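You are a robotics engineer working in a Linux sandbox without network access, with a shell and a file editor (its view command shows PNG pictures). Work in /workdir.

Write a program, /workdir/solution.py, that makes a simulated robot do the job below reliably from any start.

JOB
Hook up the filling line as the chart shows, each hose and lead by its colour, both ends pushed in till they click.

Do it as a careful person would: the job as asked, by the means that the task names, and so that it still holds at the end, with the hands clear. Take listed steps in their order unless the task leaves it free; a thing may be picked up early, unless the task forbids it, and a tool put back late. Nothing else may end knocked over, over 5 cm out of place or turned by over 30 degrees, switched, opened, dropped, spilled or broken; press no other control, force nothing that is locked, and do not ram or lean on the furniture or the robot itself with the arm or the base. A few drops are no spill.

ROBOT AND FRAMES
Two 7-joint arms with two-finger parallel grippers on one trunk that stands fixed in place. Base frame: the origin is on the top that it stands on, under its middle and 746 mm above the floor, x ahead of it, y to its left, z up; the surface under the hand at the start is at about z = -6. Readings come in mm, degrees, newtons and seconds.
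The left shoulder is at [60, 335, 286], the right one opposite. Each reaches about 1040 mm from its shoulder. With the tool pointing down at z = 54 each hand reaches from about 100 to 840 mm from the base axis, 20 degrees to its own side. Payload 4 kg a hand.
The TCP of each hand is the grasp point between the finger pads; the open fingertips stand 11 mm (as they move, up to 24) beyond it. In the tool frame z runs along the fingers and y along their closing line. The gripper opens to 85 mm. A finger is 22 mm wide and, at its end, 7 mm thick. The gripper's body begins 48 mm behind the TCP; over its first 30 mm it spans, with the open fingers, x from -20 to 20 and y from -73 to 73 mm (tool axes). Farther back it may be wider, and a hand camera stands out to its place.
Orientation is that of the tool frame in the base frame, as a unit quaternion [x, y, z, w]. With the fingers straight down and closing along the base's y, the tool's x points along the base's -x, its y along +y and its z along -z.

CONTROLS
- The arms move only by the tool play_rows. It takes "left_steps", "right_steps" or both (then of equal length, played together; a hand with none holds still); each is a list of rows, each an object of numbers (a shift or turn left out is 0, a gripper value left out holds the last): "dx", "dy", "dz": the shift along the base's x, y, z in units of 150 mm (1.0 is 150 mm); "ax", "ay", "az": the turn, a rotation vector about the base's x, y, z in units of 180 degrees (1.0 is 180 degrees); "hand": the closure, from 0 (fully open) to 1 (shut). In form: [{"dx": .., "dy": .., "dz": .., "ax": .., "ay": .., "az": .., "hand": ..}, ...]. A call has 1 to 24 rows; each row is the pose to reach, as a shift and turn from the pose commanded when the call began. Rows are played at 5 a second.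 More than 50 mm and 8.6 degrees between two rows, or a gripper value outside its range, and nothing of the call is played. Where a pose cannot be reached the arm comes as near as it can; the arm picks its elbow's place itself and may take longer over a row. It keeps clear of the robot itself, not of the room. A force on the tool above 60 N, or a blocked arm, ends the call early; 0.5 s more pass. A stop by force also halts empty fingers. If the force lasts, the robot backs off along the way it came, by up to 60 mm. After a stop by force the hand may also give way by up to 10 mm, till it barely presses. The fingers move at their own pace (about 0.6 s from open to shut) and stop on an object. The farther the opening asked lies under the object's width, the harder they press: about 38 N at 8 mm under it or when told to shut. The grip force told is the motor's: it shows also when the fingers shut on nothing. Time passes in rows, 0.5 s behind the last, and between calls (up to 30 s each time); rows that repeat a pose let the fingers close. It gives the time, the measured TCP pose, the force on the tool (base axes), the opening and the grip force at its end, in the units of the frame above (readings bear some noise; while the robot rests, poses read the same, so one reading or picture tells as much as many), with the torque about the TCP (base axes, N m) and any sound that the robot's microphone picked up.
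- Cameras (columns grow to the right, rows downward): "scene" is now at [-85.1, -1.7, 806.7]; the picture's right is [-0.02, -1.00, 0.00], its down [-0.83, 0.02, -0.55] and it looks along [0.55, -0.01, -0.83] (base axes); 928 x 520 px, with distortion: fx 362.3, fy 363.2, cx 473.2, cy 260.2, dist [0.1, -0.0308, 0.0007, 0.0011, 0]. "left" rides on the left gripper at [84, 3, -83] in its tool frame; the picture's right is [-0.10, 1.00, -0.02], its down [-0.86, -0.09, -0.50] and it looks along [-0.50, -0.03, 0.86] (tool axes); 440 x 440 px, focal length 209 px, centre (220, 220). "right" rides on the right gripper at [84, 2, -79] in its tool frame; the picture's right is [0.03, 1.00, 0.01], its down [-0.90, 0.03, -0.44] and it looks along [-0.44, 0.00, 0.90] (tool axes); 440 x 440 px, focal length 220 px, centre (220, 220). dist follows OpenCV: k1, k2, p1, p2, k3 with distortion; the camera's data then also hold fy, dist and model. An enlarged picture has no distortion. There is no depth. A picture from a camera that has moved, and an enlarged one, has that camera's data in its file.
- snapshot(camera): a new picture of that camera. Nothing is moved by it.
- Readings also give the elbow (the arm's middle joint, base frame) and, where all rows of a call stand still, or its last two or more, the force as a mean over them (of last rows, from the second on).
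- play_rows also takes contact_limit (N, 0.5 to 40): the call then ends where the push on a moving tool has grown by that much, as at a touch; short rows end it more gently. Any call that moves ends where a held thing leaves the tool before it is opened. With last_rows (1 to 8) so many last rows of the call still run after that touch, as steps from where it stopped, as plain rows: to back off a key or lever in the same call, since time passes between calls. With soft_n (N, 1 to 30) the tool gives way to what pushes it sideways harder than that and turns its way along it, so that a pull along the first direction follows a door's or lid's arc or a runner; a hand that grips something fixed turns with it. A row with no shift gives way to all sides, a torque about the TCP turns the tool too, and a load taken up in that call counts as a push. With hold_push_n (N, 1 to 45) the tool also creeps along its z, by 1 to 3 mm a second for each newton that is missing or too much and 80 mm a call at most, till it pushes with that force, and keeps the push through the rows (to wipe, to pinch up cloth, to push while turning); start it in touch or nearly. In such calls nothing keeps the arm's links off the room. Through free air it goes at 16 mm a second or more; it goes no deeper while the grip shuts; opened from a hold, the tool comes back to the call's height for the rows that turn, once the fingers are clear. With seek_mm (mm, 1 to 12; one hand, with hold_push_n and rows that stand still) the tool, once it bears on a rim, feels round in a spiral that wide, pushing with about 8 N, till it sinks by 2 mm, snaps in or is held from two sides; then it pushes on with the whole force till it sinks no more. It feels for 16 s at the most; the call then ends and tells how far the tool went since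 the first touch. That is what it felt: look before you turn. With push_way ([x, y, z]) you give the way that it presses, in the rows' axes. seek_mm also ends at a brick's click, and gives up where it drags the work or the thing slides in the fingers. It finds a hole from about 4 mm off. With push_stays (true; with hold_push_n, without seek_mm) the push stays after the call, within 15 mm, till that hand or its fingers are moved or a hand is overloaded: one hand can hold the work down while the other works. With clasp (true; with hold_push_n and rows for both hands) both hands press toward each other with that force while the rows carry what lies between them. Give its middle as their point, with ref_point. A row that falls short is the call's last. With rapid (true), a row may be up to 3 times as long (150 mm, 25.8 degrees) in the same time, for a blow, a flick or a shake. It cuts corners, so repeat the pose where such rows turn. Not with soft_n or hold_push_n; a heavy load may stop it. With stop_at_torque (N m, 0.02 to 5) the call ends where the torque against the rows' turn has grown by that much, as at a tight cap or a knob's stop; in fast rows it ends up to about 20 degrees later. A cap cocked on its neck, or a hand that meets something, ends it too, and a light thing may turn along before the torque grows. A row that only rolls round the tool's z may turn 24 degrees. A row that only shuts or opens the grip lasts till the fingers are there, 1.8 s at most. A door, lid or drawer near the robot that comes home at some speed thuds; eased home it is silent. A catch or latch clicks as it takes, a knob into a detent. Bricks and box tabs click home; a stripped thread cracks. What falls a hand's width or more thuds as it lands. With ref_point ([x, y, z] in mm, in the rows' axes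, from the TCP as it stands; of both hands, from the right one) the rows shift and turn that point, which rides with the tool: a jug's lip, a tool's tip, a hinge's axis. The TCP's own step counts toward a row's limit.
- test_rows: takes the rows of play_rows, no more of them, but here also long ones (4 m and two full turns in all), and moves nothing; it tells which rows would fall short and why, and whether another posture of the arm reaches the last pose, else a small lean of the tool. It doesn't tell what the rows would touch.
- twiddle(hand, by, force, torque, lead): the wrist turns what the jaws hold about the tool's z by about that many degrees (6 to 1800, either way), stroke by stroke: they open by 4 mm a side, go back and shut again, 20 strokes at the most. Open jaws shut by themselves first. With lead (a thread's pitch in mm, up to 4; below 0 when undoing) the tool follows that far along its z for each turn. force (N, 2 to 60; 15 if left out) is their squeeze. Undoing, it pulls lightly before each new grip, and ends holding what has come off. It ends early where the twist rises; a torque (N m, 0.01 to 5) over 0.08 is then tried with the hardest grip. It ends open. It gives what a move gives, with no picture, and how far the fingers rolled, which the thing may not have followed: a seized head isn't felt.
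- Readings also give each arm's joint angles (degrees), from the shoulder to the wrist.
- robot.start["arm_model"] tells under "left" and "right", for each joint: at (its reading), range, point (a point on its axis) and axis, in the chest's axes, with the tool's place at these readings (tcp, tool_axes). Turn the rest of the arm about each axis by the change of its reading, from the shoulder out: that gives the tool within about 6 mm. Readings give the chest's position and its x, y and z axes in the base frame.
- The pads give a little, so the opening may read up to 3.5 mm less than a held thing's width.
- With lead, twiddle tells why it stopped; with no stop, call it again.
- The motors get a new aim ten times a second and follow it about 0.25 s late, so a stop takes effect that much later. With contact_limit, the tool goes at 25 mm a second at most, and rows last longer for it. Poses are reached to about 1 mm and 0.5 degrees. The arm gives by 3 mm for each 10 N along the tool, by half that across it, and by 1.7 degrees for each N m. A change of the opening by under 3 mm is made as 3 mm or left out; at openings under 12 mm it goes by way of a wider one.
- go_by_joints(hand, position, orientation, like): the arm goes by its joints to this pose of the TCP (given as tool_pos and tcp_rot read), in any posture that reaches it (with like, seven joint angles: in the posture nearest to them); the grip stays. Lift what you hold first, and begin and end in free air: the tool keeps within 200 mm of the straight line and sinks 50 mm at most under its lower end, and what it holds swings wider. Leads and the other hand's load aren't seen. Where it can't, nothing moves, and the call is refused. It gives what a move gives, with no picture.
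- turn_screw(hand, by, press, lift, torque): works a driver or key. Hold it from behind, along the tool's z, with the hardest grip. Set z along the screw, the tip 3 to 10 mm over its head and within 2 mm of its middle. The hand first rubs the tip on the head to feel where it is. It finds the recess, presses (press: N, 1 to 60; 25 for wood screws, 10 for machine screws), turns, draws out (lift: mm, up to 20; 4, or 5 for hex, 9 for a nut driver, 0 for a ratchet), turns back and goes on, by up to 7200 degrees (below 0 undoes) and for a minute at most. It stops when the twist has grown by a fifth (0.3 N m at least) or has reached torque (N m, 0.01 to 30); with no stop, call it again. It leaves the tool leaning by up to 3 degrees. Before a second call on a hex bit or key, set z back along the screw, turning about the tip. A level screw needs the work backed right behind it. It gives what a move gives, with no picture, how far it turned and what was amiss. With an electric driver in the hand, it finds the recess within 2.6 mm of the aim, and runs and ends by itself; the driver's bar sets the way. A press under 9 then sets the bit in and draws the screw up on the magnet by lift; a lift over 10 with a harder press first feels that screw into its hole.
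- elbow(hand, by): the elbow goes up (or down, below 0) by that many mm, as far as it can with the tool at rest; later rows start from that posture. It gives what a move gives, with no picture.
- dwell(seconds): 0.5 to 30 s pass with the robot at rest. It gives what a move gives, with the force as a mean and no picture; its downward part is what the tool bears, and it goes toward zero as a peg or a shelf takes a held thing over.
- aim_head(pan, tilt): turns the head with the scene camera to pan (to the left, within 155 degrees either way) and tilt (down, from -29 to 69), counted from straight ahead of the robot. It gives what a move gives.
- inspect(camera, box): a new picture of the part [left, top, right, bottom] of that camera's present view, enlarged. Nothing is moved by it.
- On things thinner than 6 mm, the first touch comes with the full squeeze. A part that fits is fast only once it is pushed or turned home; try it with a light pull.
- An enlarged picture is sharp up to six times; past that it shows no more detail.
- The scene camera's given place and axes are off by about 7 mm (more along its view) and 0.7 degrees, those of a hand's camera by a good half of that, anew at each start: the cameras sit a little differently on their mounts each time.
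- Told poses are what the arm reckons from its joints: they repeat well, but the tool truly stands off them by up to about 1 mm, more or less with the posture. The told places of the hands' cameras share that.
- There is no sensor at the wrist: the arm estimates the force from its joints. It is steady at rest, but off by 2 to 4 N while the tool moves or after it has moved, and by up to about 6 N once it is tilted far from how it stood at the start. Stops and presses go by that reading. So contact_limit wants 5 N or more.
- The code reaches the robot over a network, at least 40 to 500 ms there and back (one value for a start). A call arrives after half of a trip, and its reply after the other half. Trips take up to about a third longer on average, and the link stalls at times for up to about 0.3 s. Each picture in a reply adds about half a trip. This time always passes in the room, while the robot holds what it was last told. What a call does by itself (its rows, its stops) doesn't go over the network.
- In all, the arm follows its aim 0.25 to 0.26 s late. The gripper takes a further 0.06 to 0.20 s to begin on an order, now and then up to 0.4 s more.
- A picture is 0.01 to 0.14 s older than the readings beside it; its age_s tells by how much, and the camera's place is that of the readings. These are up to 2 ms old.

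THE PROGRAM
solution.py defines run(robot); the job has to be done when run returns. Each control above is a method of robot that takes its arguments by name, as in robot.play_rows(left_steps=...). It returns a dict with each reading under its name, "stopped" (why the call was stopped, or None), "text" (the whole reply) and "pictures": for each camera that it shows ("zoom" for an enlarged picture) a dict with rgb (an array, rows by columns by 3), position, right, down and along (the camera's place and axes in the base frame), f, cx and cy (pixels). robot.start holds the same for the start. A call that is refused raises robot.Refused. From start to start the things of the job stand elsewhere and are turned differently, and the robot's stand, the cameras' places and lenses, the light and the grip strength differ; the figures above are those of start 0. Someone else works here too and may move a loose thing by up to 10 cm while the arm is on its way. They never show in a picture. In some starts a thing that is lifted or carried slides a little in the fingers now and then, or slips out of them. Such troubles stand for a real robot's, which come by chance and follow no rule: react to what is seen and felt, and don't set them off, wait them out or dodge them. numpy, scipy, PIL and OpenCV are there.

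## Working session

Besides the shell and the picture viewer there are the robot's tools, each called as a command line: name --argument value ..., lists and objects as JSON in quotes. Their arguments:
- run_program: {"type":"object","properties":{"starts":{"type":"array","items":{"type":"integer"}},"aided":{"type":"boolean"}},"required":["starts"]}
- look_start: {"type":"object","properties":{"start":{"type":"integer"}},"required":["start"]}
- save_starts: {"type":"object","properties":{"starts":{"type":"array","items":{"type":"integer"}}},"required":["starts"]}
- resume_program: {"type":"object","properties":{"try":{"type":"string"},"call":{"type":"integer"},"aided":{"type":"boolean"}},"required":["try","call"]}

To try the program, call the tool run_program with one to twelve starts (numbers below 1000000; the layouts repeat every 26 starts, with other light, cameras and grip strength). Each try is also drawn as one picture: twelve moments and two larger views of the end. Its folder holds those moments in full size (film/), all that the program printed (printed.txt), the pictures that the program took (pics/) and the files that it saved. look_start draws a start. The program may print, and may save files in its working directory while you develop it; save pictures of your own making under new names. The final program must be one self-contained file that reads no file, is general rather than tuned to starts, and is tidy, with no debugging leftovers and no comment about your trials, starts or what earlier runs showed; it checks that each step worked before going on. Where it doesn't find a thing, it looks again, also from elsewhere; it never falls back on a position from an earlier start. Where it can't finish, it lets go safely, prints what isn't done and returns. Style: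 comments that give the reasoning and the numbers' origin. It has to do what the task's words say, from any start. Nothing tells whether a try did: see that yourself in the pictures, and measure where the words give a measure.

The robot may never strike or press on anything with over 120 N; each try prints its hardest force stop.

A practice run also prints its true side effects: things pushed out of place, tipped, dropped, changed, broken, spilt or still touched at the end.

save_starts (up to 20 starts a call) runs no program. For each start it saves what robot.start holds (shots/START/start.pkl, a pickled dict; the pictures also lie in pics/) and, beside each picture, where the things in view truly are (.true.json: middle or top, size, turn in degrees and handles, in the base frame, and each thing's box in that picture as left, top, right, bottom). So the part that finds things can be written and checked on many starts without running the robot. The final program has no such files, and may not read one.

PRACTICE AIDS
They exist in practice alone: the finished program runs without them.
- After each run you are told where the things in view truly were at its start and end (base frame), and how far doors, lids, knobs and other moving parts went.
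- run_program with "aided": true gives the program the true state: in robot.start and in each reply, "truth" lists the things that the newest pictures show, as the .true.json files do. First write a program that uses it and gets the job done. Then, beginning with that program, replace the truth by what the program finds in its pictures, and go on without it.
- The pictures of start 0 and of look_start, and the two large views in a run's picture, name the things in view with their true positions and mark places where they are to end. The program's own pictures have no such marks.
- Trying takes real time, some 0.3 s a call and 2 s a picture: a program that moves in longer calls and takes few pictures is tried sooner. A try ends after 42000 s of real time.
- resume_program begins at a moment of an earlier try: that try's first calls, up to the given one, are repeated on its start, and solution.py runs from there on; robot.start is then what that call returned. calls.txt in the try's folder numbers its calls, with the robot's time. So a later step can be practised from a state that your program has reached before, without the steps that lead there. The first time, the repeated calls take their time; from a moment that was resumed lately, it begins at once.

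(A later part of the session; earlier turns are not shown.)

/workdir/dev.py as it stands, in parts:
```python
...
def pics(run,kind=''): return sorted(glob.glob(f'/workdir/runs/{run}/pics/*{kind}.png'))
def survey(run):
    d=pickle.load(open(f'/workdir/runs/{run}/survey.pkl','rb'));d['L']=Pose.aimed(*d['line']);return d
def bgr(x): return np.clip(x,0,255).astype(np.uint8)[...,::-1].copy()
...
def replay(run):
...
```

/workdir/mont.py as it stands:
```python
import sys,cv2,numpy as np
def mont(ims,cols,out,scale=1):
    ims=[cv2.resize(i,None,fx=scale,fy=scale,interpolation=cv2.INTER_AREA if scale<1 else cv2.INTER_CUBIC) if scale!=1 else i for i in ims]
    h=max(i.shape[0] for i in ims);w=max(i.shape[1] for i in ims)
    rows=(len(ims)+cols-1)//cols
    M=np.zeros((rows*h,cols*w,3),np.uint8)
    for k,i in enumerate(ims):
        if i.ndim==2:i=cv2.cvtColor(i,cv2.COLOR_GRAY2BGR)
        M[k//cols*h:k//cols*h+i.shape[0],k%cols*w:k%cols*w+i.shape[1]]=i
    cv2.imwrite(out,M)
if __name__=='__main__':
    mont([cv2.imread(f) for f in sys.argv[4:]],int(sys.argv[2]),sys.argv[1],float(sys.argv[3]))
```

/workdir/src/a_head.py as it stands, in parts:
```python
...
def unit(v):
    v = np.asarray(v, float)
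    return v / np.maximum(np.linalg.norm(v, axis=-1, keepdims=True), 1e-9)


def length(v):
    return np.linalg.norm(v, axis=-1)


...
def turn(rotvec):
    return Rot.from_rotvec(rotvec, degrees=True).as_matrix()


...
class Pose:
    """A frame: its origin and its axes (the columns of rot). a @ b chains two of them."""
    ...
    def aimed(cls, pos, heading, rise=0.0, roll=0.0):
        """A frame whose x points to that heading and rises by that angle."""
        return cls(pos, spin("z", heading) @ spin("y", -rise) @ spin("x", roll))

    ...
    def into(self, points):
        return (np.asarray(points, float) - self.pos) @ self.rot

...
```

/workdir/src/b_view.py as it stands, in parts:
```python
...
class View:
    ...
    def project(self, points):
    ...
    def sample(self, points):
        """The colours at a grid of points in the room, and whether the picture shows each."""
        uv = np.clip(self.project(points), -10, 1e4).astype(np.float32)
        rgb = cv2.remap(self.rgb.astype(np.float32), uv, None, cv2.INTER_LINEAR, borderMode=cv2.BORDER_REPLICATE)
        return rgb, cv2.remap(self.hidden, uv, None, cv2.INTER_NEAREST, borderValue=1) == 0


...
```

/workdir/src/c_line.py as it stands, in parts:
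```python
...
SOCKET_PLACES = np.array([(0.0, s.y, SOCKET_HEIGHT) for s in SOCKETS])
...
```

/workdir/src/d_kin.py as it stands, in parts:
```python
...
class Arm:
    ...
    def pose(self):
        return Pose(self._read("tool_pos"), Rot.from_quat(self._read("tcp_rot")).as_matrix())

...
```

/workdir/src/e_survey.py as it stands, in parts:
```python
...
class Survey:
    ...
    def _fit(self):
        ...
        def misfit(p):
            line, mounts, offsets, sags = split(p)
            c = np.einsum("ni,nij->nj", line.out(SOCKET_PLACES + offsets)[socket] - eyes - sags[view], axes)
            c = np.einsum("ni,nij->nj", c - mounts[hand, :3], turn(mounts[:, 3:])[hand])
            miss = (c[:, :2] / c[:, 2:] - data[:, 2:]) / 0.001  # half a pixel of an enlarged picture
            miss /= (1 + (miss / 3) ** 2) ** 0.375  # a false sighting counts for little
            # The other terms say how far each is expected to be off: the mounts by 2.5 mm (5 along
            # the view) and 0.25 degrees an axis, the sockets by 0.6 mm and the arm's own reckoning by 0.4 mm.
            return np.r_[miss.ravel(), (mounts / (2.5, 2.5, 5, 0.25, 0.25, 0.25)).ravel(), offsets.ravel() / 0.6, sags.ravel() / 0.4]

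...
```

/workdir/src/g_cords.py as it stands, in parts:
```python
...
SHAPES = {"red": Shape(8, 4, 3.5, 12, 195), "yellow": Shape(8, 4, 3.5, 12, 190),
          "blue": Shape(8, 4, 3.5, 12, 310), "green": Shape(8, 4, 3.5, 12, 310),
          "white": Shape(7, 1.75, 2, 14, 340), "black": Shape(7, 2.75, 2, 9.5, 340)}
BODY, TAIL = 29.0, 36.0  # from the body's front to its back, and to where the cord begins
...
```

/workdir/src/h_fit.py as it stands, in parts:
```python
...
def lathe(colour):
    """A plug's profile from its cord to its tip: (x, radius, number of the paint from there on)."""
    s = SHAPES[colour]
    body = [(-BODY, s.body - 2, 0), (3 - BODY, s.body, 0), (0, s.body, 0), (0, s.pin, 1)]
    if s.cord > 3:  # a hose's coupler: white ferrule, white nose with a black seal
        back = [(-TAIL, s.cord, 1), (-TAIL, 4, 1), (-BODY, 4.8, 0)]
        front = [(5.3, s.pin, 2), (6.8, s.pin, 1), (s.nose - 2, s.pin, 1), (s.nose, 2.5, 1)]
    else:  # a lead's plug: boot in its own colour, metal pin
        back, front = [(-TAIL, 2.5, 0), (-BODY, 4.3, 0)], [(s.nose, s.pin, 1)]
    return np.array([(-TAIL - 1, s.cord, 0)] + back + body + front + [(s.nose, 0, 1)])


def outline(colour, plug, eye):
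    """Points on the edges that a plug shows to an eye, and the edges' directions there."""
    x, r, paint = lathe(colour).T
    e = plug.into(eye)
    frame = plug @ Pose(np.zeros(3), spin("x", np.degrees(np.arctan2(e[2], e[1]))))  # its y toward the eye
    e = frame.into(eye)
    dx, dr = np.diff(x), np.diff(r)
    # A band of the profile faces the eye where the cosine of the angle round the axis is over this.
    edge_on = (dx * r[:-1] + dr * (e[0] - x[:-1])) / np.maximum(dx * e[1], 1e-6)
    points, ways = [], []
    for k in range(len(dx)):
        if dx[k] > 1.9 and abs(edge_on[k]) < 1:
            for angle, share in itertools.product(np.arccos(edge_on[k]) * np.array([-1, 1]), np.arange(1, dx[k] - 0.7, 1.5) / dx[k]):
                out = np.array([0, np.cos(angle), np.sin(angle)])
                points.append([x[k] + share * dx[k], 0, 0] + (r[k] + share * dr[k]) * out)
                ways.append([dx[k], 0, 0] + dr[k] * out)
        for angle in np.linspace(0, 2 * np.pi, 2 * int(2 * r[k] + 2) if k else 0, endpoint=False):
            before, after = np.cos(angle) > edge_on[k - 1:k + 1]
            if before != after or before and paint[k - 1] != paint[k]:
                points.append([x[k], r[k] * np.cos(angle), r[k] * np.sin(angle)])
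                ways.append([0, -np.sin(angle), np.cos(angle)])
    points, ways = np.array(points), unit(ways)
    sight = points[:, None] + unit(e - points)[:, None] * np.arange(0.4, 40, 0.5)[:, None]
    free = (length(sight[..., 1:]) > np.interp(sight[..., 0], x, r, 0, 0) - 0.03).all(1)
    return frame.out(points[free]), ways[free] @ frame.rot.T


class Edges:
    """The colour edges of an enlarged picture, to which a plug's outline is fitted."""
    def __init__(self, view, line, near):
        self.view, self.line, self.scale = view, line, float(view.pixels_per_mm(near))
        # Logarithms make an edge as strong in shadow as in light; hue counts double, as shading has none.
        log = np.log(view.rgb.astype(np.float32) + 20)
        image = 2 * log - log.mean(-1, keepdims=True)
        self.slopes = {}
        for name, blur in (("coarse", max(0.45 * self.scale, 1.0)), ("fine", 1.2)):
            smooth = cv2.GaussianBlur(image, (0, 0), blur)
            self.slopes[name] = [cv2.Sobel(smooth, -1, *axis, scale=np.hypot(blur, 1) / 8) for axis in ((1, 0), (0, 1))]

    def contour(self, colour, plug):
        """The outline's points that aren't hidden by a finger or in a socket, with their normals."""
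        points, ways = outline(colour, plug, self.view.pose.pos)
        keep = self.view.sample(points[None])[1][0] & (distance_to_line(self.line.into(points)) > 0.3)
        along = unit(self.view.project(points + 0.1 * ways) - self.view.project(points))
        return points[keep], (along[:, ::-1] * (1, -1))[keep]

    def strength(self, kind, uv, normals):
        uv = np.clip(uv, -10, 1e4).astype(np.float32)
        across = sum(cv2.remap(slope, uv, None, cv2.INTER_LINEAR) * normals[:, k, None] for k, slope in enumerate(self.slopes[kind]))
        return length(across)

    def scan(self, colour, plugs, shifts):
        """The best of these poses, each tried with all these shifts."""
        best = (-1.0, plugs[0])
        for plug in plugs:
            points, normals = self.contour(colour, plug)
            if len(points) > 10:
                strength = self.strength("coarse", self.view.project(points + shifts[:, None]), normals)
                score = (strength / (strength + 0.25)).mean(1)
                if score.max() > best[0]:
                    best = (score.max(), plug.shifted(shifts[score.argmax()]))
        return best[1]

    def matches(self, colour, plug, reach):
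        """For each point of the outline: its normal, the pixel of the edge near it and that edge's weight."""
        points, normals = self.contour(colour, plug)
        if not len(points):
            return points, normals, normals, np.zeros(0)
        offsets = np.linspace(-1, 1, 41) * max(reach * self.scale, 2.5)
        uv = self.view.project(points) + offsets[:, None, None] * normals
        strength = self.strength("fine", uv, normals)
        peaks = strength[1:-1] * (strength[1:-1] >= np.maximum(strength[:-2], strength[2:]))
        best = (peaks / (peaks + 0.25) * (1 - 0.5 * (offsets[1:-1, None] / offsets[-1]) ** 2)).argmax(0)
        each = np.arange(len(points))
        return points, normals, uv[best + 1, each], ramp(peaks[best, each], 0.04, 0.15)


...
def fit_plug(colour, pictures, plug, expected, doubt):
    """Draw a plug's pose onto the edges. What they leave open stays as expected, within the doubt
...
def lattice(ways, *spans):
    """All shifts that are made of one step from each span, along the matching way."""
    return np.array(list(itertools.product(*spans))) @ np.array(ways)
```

View /workdir/v/a.png

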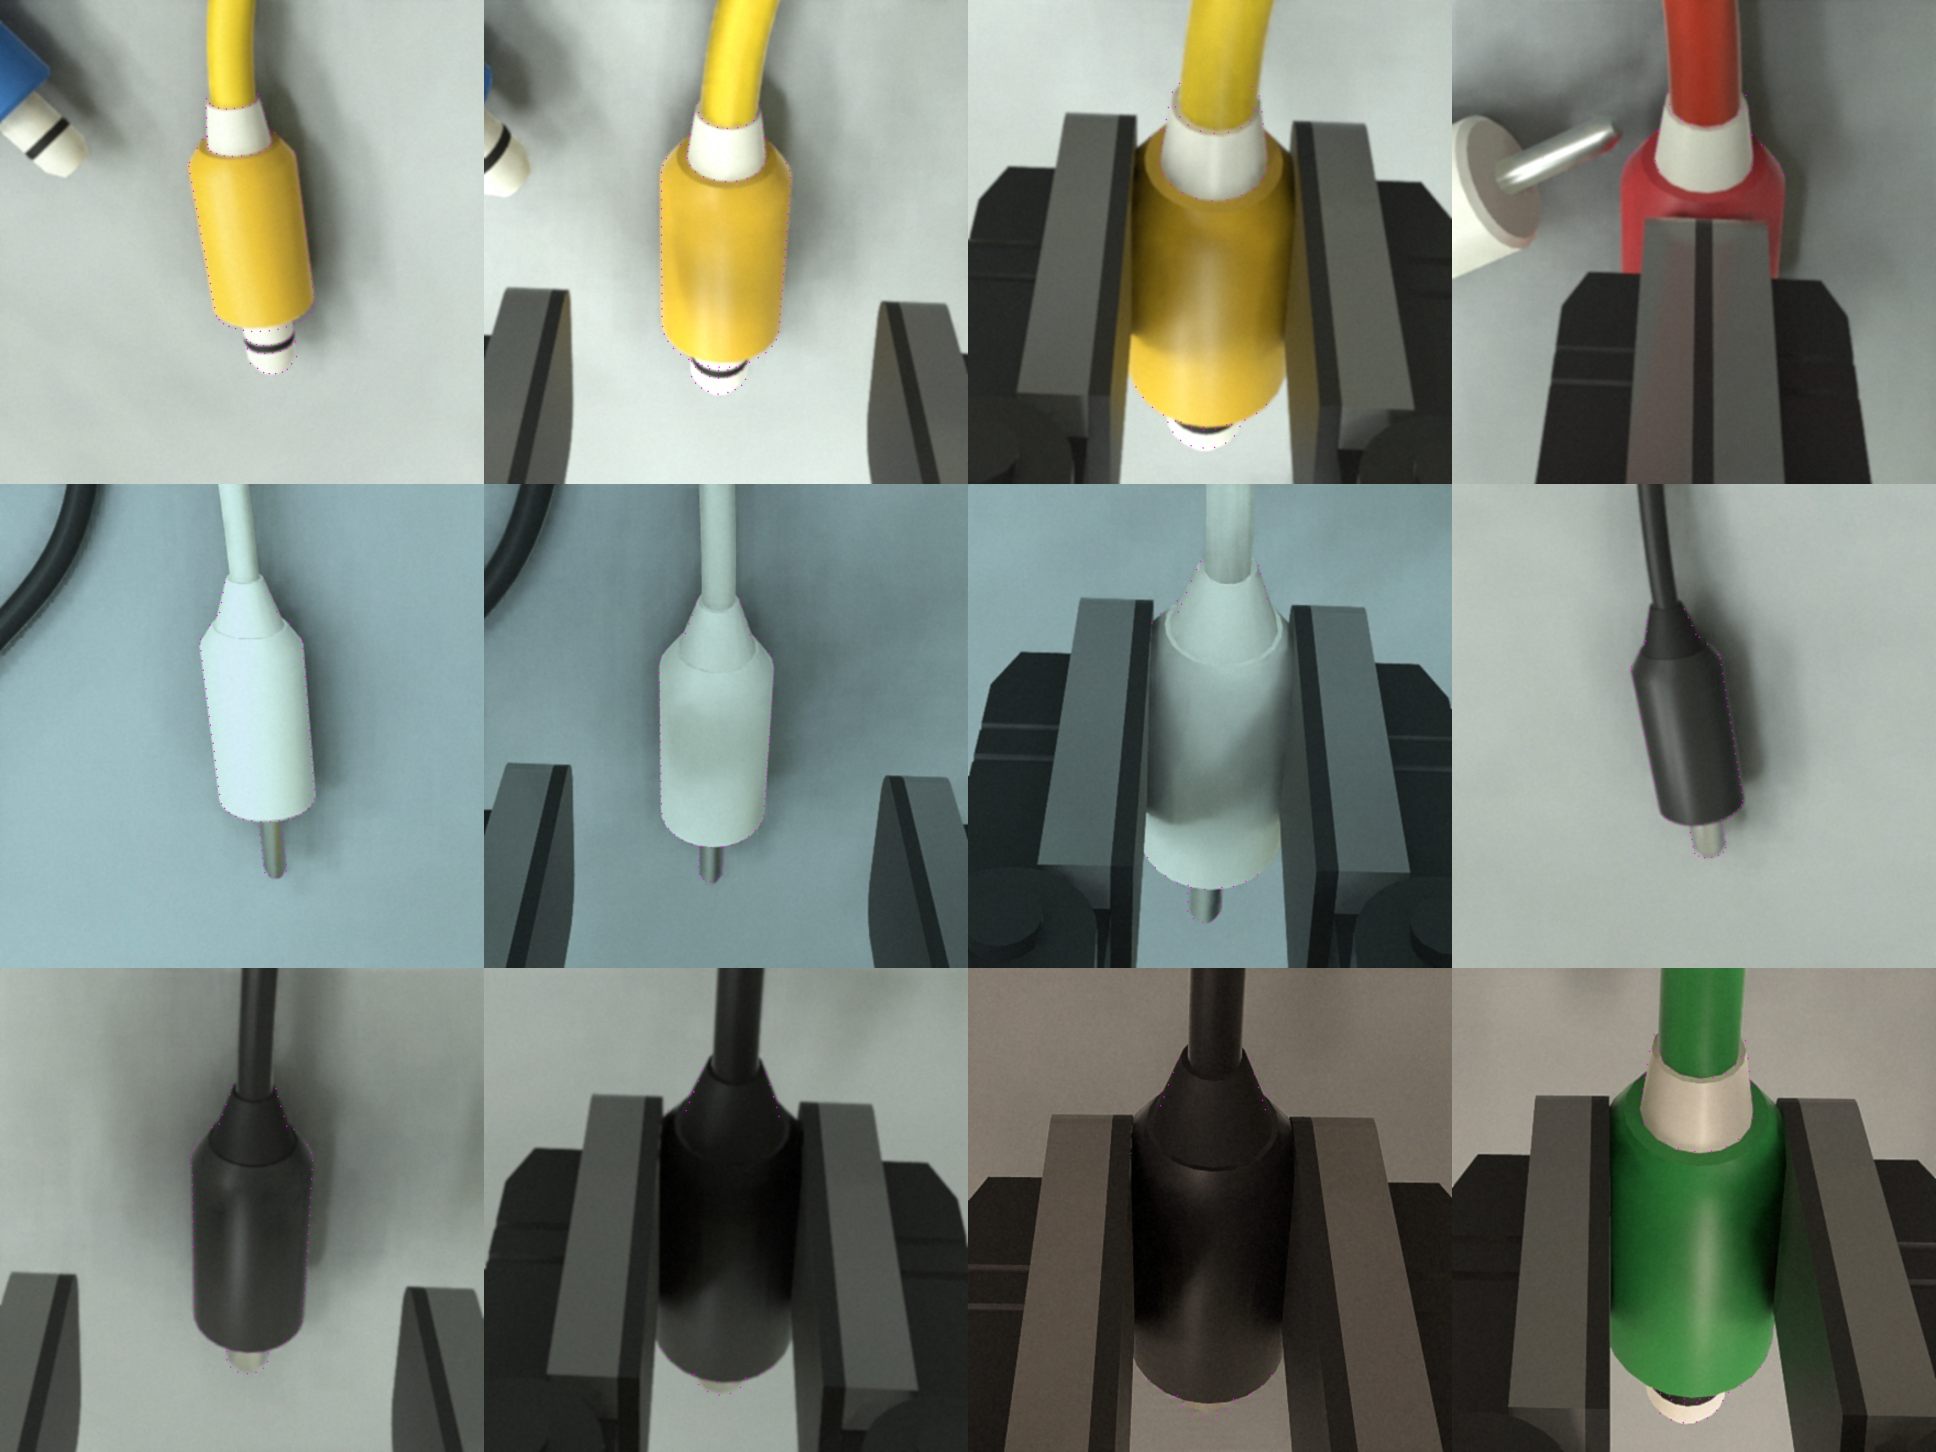

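```bash
cd /workdir && rm -f v/a.png && cat > t8.py <<'E'
from dev import *
for r in sorted(glob.glob('runs/014_*')):
    d=survey(os.path.basename(r));data=np.array(d['sight']);view,socket=data[:,:2].astype(int).T
    hand=np.array([d['views'][v][0] for v in view]);eyes=np.array([d['views'][v][1] for v in view]);axes=np.array([d['views'][v][2] for v in view]);nv=len(d['views'])
    res=[]
    for fs,rs in ((1e-6,1e-6),(0.02,1e-6),(1e-6,0.07)):
        def f(p,raw=False):
            line=Pose.aimed(p[:3],p[3]);m=p[4:16].reshape(2,6);sc=p[16:18];sag=p[18:].reshape(-1,6)
            c=np.einsum('ni,nij->nj',line.out(SOCKET_PLACES)[socket]-eyes-sag[view,:3],axes)
            c=np.einsum('ni,nij->nj',c-m[hand,:3],turn(m[hand,3:]+sag[view,3:]))
            miss=(c[:,:2]/c[:,2:]*(1+sc[hand,None])-data[:,2:])/0.001
            if raw: return miss
            return np.r_[(miss/0.6).ravel(),(m/(2.5,2.5,5,.25,.25,.25)).ravel(),sc/fs,(sag/np.repeat([0.4,rs],3)).ravel()]
        s=least_squares(f,np.r_[d['line'][0],d['line'][1],np.zeros(14+6*nv)]);p=s.x
        res.append(f"cost {s.cost:.0f} rms {np.sqrt((f(p,1)**2).mean()):.2f} sag {p[18:].reshape(-1,6)[:,:3].std():.2f} z {p[[6,12]].round(1)} f% {(p[16:18]*100).round(1)}")
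    print(r[9:],' | '.join(res))
print(open(pics('014_start5','zoom')[4][:-4]+'.json').read())
ims=[]
for r,cs in (('016_start22',('white','black','green')),('016_start5',('black',))):
    rig,out,view=replay(r);ix={o[0]:j for j,o in enumerate(out)}
    for colour,I,ps in pickle.load(open(f'runs/{r}/data.pkl','rb')):
        if colour in cs:
            p=Pose(*ps[2]);e=Edges(view(ix[I[0]]),rig.line,p.pos);p,_=fit_plug(colour,[e],e.scan(colour,[p],lattice(p.rot.T[:2],np.arange(-4,4,.5),np.arange(-4,4,.5))),p,(20,20,.3,.1,30))
            side=unit(np.cross(p.ahead,e.view.pose.pos-p.pos));t,w=np.meshgrid(np.arange(-42,20,1/15),np.arange(-10,10,1/15))
            im=bgr(e.view.sample(p.pos+t[...,None]*p.ahead+w[...,None]*side)[0]**.7*5.3)
            for q in e.contour(colour,p)[0]:
                ey=e.view.pose.pos;n=np.cross(side,p.ahead);q=ey+(q-ey)*((p.pos-ey)@n)/((q-ey)@n)-p.pos
                cv2.circle(im,(int(round((q@p.ahead+42)*15)),int(round((q@side+10)*15))),1,(255,0,255),-1)
            ims.append(im)
mont(ims,2,'v/a.png')
E
python3 t8.py
```

```text
start0 cost 14 rms 0.12 sag 0.21 z [-4.6  3. ] f% [-0.  0.] | cost 14 rms 0.12 sag 0.20 z [-4.2  3. ] f% [-0.2  0. ] | cost 12 rms 0.11 sag 0.16 z [-4.6  3. ] f% [-0. -0.]
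start1 cost 14 rms 0.14 sag 0.23 z [ 6.1 -2.6] f% [0. 0.] | cost 14 rms 0.13 sag 0.23 z [ 5.9 -2.9] f% [0.1 0.1] | cost 12 rms 0.12 sag 0.16 z [ 6.  -2.6] f% [0. 0.]
start11 cost 10 rms 0.10 sag 0.25 z [2.8 0.6] f% [-0. -0.] | cost 10 rms 0.10 sag 0.25 z [3.  0.7] f% [-0.1 -0. ] | cost 8 rms 0.09 sag 0.19 z [2.7 0.6] f% [-0. -0.]
start12 cost 8 rms 0.09 sag 0.12 z [-4.3 -2. ] f% [-0. -0.] | cost 8 rms 0.09 sag 0.12 z [-3.8 -1.7] f% [-0.2 -0.2] | cost 8 rms 0.08 sag 0.10 z [-4.3 -1.9] f% [-0. -0.]
start13 cost 8 rms 0.09 sag 0.15 z [-0.8  1.9] f% [-0. -0.] | cost 8 rms 0.09 sag 0.14 z [-0.4  2.1] f% [-0.2 -0.1] | cost 7 rms 0.07 sag 0.11 z [-0.8  1.9] f% [-0. -0.]
start14 cost 6 rms 0.10 sag 0.13 z [2.6 2.3] f% [0. 0.] | cost 6 rms 0.10 sag 0.13 z [2.3 2.3] f% [0.1 0. ] | cost 5 rms 0.07 sag 0.09 z [2.6 2.3] f% [0. 0.]
start17 cost 8 rms 0.10 sag 0.10 z [-5.9  3.9] f% [-0.  0.] | cost 8 rms 0.10 sag 0.10 z [-5.7  3.5] f% [-0.1  0.2] | cost 8 rms 0.09 sag 0.08 z [-6.   3.8] f% [-0.  0.]
start21 cost 9 rms 0.09 sag 0.13 z [  1.1 -14.8] f% [ 0. -0.] | cost 8 rms 0.09 sag 0.13 z [  1.1 -13.2] f% [ 0.  -0.7] | cost 8 rms 0.08 sag 0.10 z [  1.2 -14.8] f% [ 0. -0.]
start22 cost 15 rms 0.17 sag 0.26 z [-3.7 -0.1] f% [-0.  0.] | cost 15 rms 0.17 sag 0.26 z [-3.  -0.2] f% [-0.3  0. ] | cost 12 rms 0.13 sag 0.19 z [-3.6 -0.1] f% [-0.  0.]
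start25 cost 9 rms 0.11 sag 0.15 z [-4.2  1.3] f% [0. 0.] | cost 9 rms 0.11 sag 0.15 z [-4.3  1. ] f% [0.  0.1] | cost 8 rms 0.10 sag 0.11 z [-4.2  1.3] f% [0. 0.]
start4 cost 14 rms 0.16 sag 0.19 z [-12.8  -3.4] f% [-0. -0.] | cost 13 rms 0.16 sag 0.18 z [-11.5  -2.7] f% [-0.6 -0.3] | cost 12 rms 0.12 sag 0.15 z [-12.7  -3.3] f% [-0. -0.]
start5 cost 9 rms 0.10 sag 0.11 z [-4.3  6.7] f% [0. 0.] | cost 9 rms 0.10 sag 0.11 z [-4.4  6.3] f% [0.  0.2] | cost 9 rms 0.09 sag 0.09 z [-4.3  6.7] f% [0. 0.]
{"position": [391.4, 18.7, 191.5], "right": [0.6699, 0.7414, -0.041], "down": [0.576, -0.484, 0.6587], "along": [0.4685, -0.4649, -0.7512], "f": 480.1, "cx": 153.7, "cy": 235.1, "age_s": 0.038}
```

View /workdir/v/a.png

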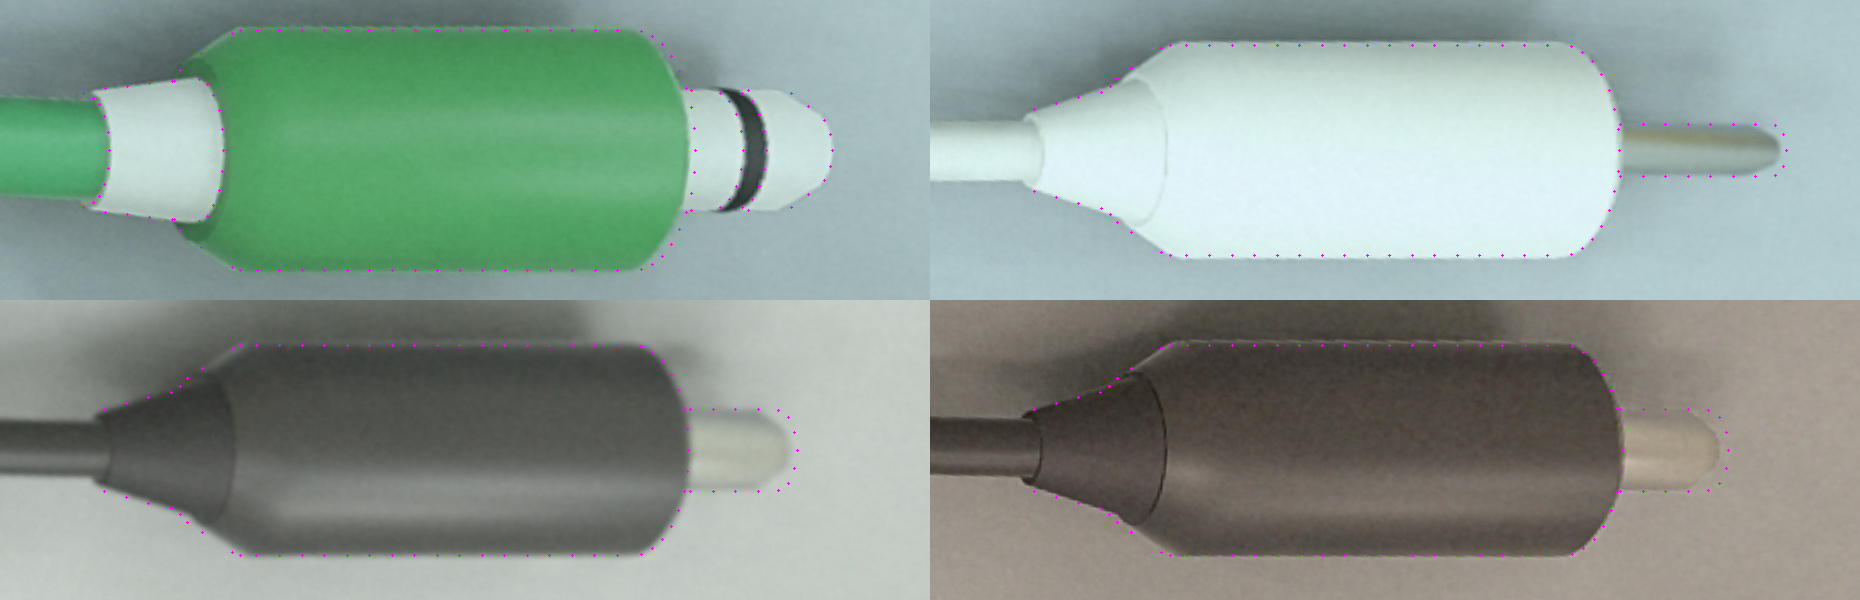

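```bash
cd /workdir && cat > t9.py <<'E'
from dev import *
import dev
D={'c':[],'white':[],'black':[]}
for r in ('016_start22','016_start5'):
    rig,out,view=replay(r);ix={o[0]:j for j,o in enumerate(out)}
    for colour,I,ps in pickle.load(open(f'runs/{r}/data.pkl','rb')):
        if r=='016_start22' and colour in('red','yellow'): continue
        for n in (0,1,3,4):
            if I[n] is None: continue
            p=Pose(*ps[2 if n<2 else 3]);v=view(ix[I[n]])
            if n==4: continue
            e=Edges(v,rig.line,p.pos)
            q,s=fit_plug(colour,[e],e.scan(colour,[p],lattice(p.rot.T[:2],np.arange(-4,4,.5),np.arange(-4,4,.5))),p,(20,20,3,1,30))
            D[colour if colour in D else 'c'].append([colour,e,q,p])
def mk(kind,p):
    if kind=='c':
        tr,fr,bt,br,ct,fc,fd,r1,r2,tl,tip=p
        return np.array([(-37,3.5,0),(-36,3.5,1),(-36,tr,1),(bt,fr,0),(bt,br,0),(ct,8,0),(-fc,8,0),(0,8-fd,0),(0,4,1),(r1,4,2),(r2,4,1),(12-tl,4,1),(12,tip,1),(12,0,1)])
    tr,fr,bt,br,ct,fc,fd,tl,tip=p;pin,n=(1.75,14) if kind=='white' else (2.75,10)
    return np.array([(-37,2,0),(-36,2,3),(-36,tr,3),(bt,fr,0),(bt,max(br,fr+.05),0),(ct,7,0),(-fc,7,0),(0,7-fd,0),(0,pin,1),(n-tl,pin,1),(n,tip,1),(n,0,1)])
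for kind,p in (('c',[4,4.8,-29,6,-26,1,.8,5.3,6.8,2.5,2.3]),('white',[2.5,4.6,-29,5,-26,1,.8,2,.9]),('black',[2.5,4.6,-29,5,-26,1,.8,2,1.5])):
    p=np.array(p,float)
    def score(p):
        dev.lathe=lambda c:mk(kind,p);t=[]
        for colour,e,q,_ in D[kind]:
            pts,nr=e.contour(colour,q);s=e.strength('fine',e.view.project(pts)[None],nr);t.append((s/(s+.25)).mean())
        return np.mean(t)
    for it in range(8):
        dev.lathe=lambda c:mk(kind,p);S=[]
        for d in D[kind]: d[2],s=fit_plug(d[0],[d[1]],d[2],d[3],(20,20,3,1,30));S.append(s)
        for k in range(len(p)):
            ds=np.linspace(-.4,.4,9)/(1+it//4);sc=[score(p+x*np.eye(len(p))[k]) for x in ds];p[k]+=ds[np.argmax(ndimage.gaussian_filter1d(sc,.7))]
    print(kind,p,round(score(p),3),'\n ',np.array(S),'\n  z',np.array([d[3].into(d[2].pos)[2] for d in D[kind]]),'\n  r',np.array([d[2].rise for d in D[kind]]))
E
python3 t9.py
```

```text
c [  3.8    4.8  -28.85   6.05 -25.9    0.8    1.1    5.3    6.55   2.85   2.35] 0.63 
  [0.94 0.98 0.92 0.98 0.99 0.98 0.96 0.99 0.97 0.96 0.99 0.98 0.99 1.   0.98 0.98 0.98 0.98] 
  z [ 2.61  0.58  0.54  1.13  0.59  0.26  2.13  0.46  0.68  1.38  0.51 -0.25  1.48  0.6   0.12  0.61  0.37 -0.21] 
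  r [-0.54  0.02  0.31  0.06  0.04  0.23 -0.49  0.06  0.32 -1.65 -1.44 -0.94 -0.26  0.02  0.35 -0.1  -0.19  0.11]
white [  2.2    5.05 -29.     2.6  -25.65   1.05   1.95   2.4    0.4 ] 0.399 
  [0.82 0.81 0.63] 
  z [3.71 1.93 0.66] 
  r [-1.06 -1.11 -0.24]
black [  2.5    5.1  -29.2    5.25 -25.85   1.     1.     3.1    0.45] 0.502 
  [0.87 0.95 0.8  0.91 0.92 0.88] 
  z [-1.79 -0.78 -0.66 -0.86 -0.14 -0.19] 
  r [ 0.25 -0.19 -0.25 -0.16  0.04  0.07]
```

```bash
cd /workdir && python3 - <<'E'
s=open('src/h_fit.py').read()
a=s.index("    body = [(-BODY, s.body - 2");b=s.index("def outline")
s=s[:a]+'''    hose = s.cord > 3  # its coupler has a white ferrule and a black seal; a lead has a boot
    seal = [(5.3, s.pin, 2), (6.55, s.pin, 1)] if hose else []
    return np.array([(-TAIL - 1, s.cord, 0), (-TAIL, s.cord, hose), (-TAIL, s.cord + 0.4, hose), (-BODY, 4.85, 0),
                     (-BODY, 0.75 * s.body, 0), (3 - BODY, s.body, 0), (-1, s.body, 0), (0, s.body - 1, 0), (0, s.pin, 1),
                     *seal, (s.nose - 2.8, s.pin, 1), (s.nose, 0.55 * s.pin, 1), (s.nose, 0, 1)], float)


'''+s[b:]
a=s.index("        # Logarithms make");b=s.index("    def contour")
s=s[:a]+'''        # Dividing by the brightness round it makes an edge as strong in shadow as in light.
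        light = (view.rgb.astype(np.float32) + 10) ** GAM
        self.level = GAM * cv2.GaussianBlur(light.mean(-1), (0, 0), 2.5)
        image = 2 * light - light.mean(-1, keepdims=True)  # hue counts double, as shading has none
        self.slopes = {}
        for name, blur in (("coarse", max(0.45 * self.scale, 1.0)), ("fine", 1.2)):
            smooth = cv2.GaussianBlur(image, (0, 0), blur)
            self.slopes[name] = [cv2.Sobel(smooth, -1, *axis, scale=np.hypot(blur, 1) / 8) for axis in ((1, 0), (0, 1))]

'''+s[b:]
s=s.replace("""    def strength(self, kind, uv, normals):
        uv = np.clip(uv, -10, 1e4).astype(np.float32)""","""    def strength(self, kind, uv, normals):
        \"\"\"The change of colour along the normals at these pixels, and the brightness there.\"\"\"
        uv = np.clip(uv, -10, 1e4).astype(np.float32)""")
s=s.replace("        return length(across)\n","        return length(across), cv2.remap(self.level, uv, None, cv2.INTER_LINEAR, borderValue=1e6)\n")
s=s.replace("""strength = self.strength("coarse", self.view.project(points + shifts[:, None]), normals)""","""strength = np.divide(*self.strength("coarse", self.view.project(points + shifts[:, None]), normals))""")
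s=s.replace("""        strength = self.strength("fine", uv, normals)
        peaks = strength[1:-1] * (strength[1:-1] >= np.maximum(strength[:-2], strength[2:]))""","""        change, level = self.strength("fine", uv, normals)
        peaks = (change / level)[1:-1] * (change[1:-1] >= np.maximum(change[:-2], change[2:]))""")
open('src/h_fit.py','w').write(s)
E
cat > t9.py <<'E'
from dev import *
import dev
V=[]
for r in ('016_start22','016_start5'):
    rig,out,view=replay(r);ix={o[0]:j for j,o in enumerate(out)}
    for colour,I,ps in pickle.load(open(f'runs/{r}/data.pkl','rb')):
        if r=='016_start22' and colour in('red',): continue
        V.append((r[9:]+colour,colour,rig.line,[None if i is None else view(ix[i]) for i in I],[Pose(*p) for p in ps]))
rows={}
for g in (1,1.6,2.2):
    dev.GAM=g
    for name,colour,L,vs,ps in V:
        o=[]
        for n in (0,1,3):
            p=ps[2 if n<2 else 3];e=Edges(vs[n],L,p.pos)
            q,s=fit_plug(colour,[e],e.scan(colour,[p],lattice(p.rot.T[:2],np.arange(-4,4,.5),np.arange(-4,4,.5))),p,(20,20,3,5,30))
            o.append(f"{p.into(q.out([-14,0,0]))[2]:4.1f}/{q.rise:4.1f}")
        if vs[4] is not None and g==2.2:
            e5=Edges(vs[4],L,p.pos);q5,s=fit_plug(colour,[e5],e5.scan(colour,[q],lattice(p.rot.T[::2],np.arange(-4,4,.5),np.arange(-4,4,.5))),q,(20,.1,3,5,.1));o.append(f"side {p.into(q5.out([-14,0,0]))[2]:4.1f}/{q5.rise:4.1f} {s:.1f}")
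        rows.setdefault(name,[]).append(' '.join(o))
for k,v in rows.items(): print(f'{k:9}',' | '.join(v))
E
python3 t9.py
```

```text
22yellow   3.3/-1.0  0.8/-0.4 -0.3/ 0.5 |  3.2/-0.9  1.1/-0.6 -0.4/ 0.5 |  3.2/-0.7  1.3/-0.5 -0.3/ 0.6 side -0.3/ 0.6 0.0
22blue     2.9/-0.8  1.1/-0.3  0.5/ 0.4 |  3.1/-0.9  1.4/-0.4  0.4/ 0.4 |  3.5/-0.9  1.5/-0.4  0.3/ 0.5 side  0.3/ 0.5 0.0
22green    2.0/-0.6  0.8/-0.3  0.3/ 0.2 |  2.3/-0.7  1.1/-0.6  0.4/ 0.2 |  2.7/-0.9  1.3/-0.8  0.5/ 0.1 side  0.5/ 0.1 0.0
22white    4.2/-3.9  2.5/-2.5  1.2/-0.4 |  4.1/-3.9  2.3/-2.3  1.3/-0.6 |  4.0/-3.8  2.3/-2.4  1.1/-0.5 side  1.1/-0.5 0.0
22black   -1.1/-0.2 -0.1/-0.5  1.2/-1.4 | -0.6/-0.6  0.3/-0.8  1.3/-1.2 | -0.0/-0.6  0.4/-0.8  1.3/-1.2
5red       2.3/-0.8  0.8/-0.1  0.5/ 0.4 |  2.5/-0.8  0.9/-0.2  0.5/ 0.4 |  2.6/-0.9  1.1/-0.3  0.4/ 0.5 side  0.4/ 0.5 0.0
5yellow    2.7/-2.4  1.3/-1.8 -0.0/-0.9 |  2.7/-2.3  1.5/-1.8  0.0/-0.9 |  2.7/-2.3  1.6/-1.8  0.0/-1.0 side  0.0/-1.0 0.0
5blue      1.4/-0.4  0.8/-0.1 -0.0/ 0.4 |  1.6/-0.5  0.9/-0.1 -0.0/ 0.5 |  1.7/-0.6  1.0/-0.3 -0.0/ 0.5 side -0.0/ 0.5 0.0
5green     0.7/-0.2  0.6/-0.3 -0.4/ 0.3 |  1.1/-0.4  0.7/-0.4 -0.4/ 0.3 |  1.3/-0.5  0.9/-0.4 -0.5/ 0.3 side -0.5/ 0.3 0.0
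5black    -0.2/-1.0  0.3/-0.2  1.8/-1.9 | -0.1/-1.1  0.5/-0.5  1.7/-1.8 | -0.1/-1.0  0.4/-0.4  1.6/-1.7
```

```bash
cd /workdir && python3 - <<'E'
s=open('src/h_fit.py').read()
s=s.replace("light = (view.rgb.astype(np.float32) + 10) ** GAM","light = view.rgb.astype(np.float32) + 10").replace("self.level = GAM * cv2","self.level = cv2")
open('src/h_fit.py','w').write(s)
s=open('t9.py').read()
s=s[:s.index("rows={}")]+'''
ims=[]
for name,colour,L,vs,ps in V:
    p=ps[3];e=Edges(vs[3],L,p.pos);tip=[SHAPES[colour].nose,0,0]
    q,s=fit_plug(colour,[e],e.scan(colour,[p],lattice(p.rot.T[:2],np.arange(-4,4,.5),np.arange(-4,4,.5))),p,(20,20,3,5,30))
    if vs[4] is None: continue
    vs[4].hidden[:]=0
    e5=Edges(vs[4],L,p.pos);q5,s=fit_plug(colour,[e5],e5.scan(colour,[q],lattice(p.rot.T[::2],np.arange(-4,4,.5),np.arange(-4,4,.5))),q,(20,.1,3,5,.1))
    print(name,p.into(q.out(tip)),round(q.rise,1),p.into(q5.out(tip)),round(q5.rise,1),round(s,2));ims.append(bgr(vs[4].rgb))
mont(ims,4,'v/a.png',.7)
'''
open('t9.py','w').write(s)
E
rm -f v/a.png;python3 t9.py
```

```text
22yellow [13.83  0.41 -0.1 ] 0.5 [14.69  0.4  -2.41] -0.2 0.63
22blue [13.34  0.43  0.64] 0.4 [15.58  0.43 -1.97] -0.2 0.67
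22green [11.06  0.82  0.4 ] 0.2 [ 9.42  0.82 -0.65] -0.1 0.41
22white [14.18  0.8   1.  ] -0.4 [17.66  0.79  1.75] -0.2 0.34
5red [10.77  0.21  0.68] 0.4 [11.82  0.18 -0.02] 0.0 0.72
5yellow [11.48 -0.03 -0.45] -0.9 [11.78 -0.05 -2.07] -1.5 0.73
5blue [11.2  -0.05  0.2 ] 0.4 [11.26 -0.05 -0.86] 0.1 0.13
5green [12.46 -0.94 -0.27] 0.3 [11.84 -0.92 -1.55] -0.2 0.72
```

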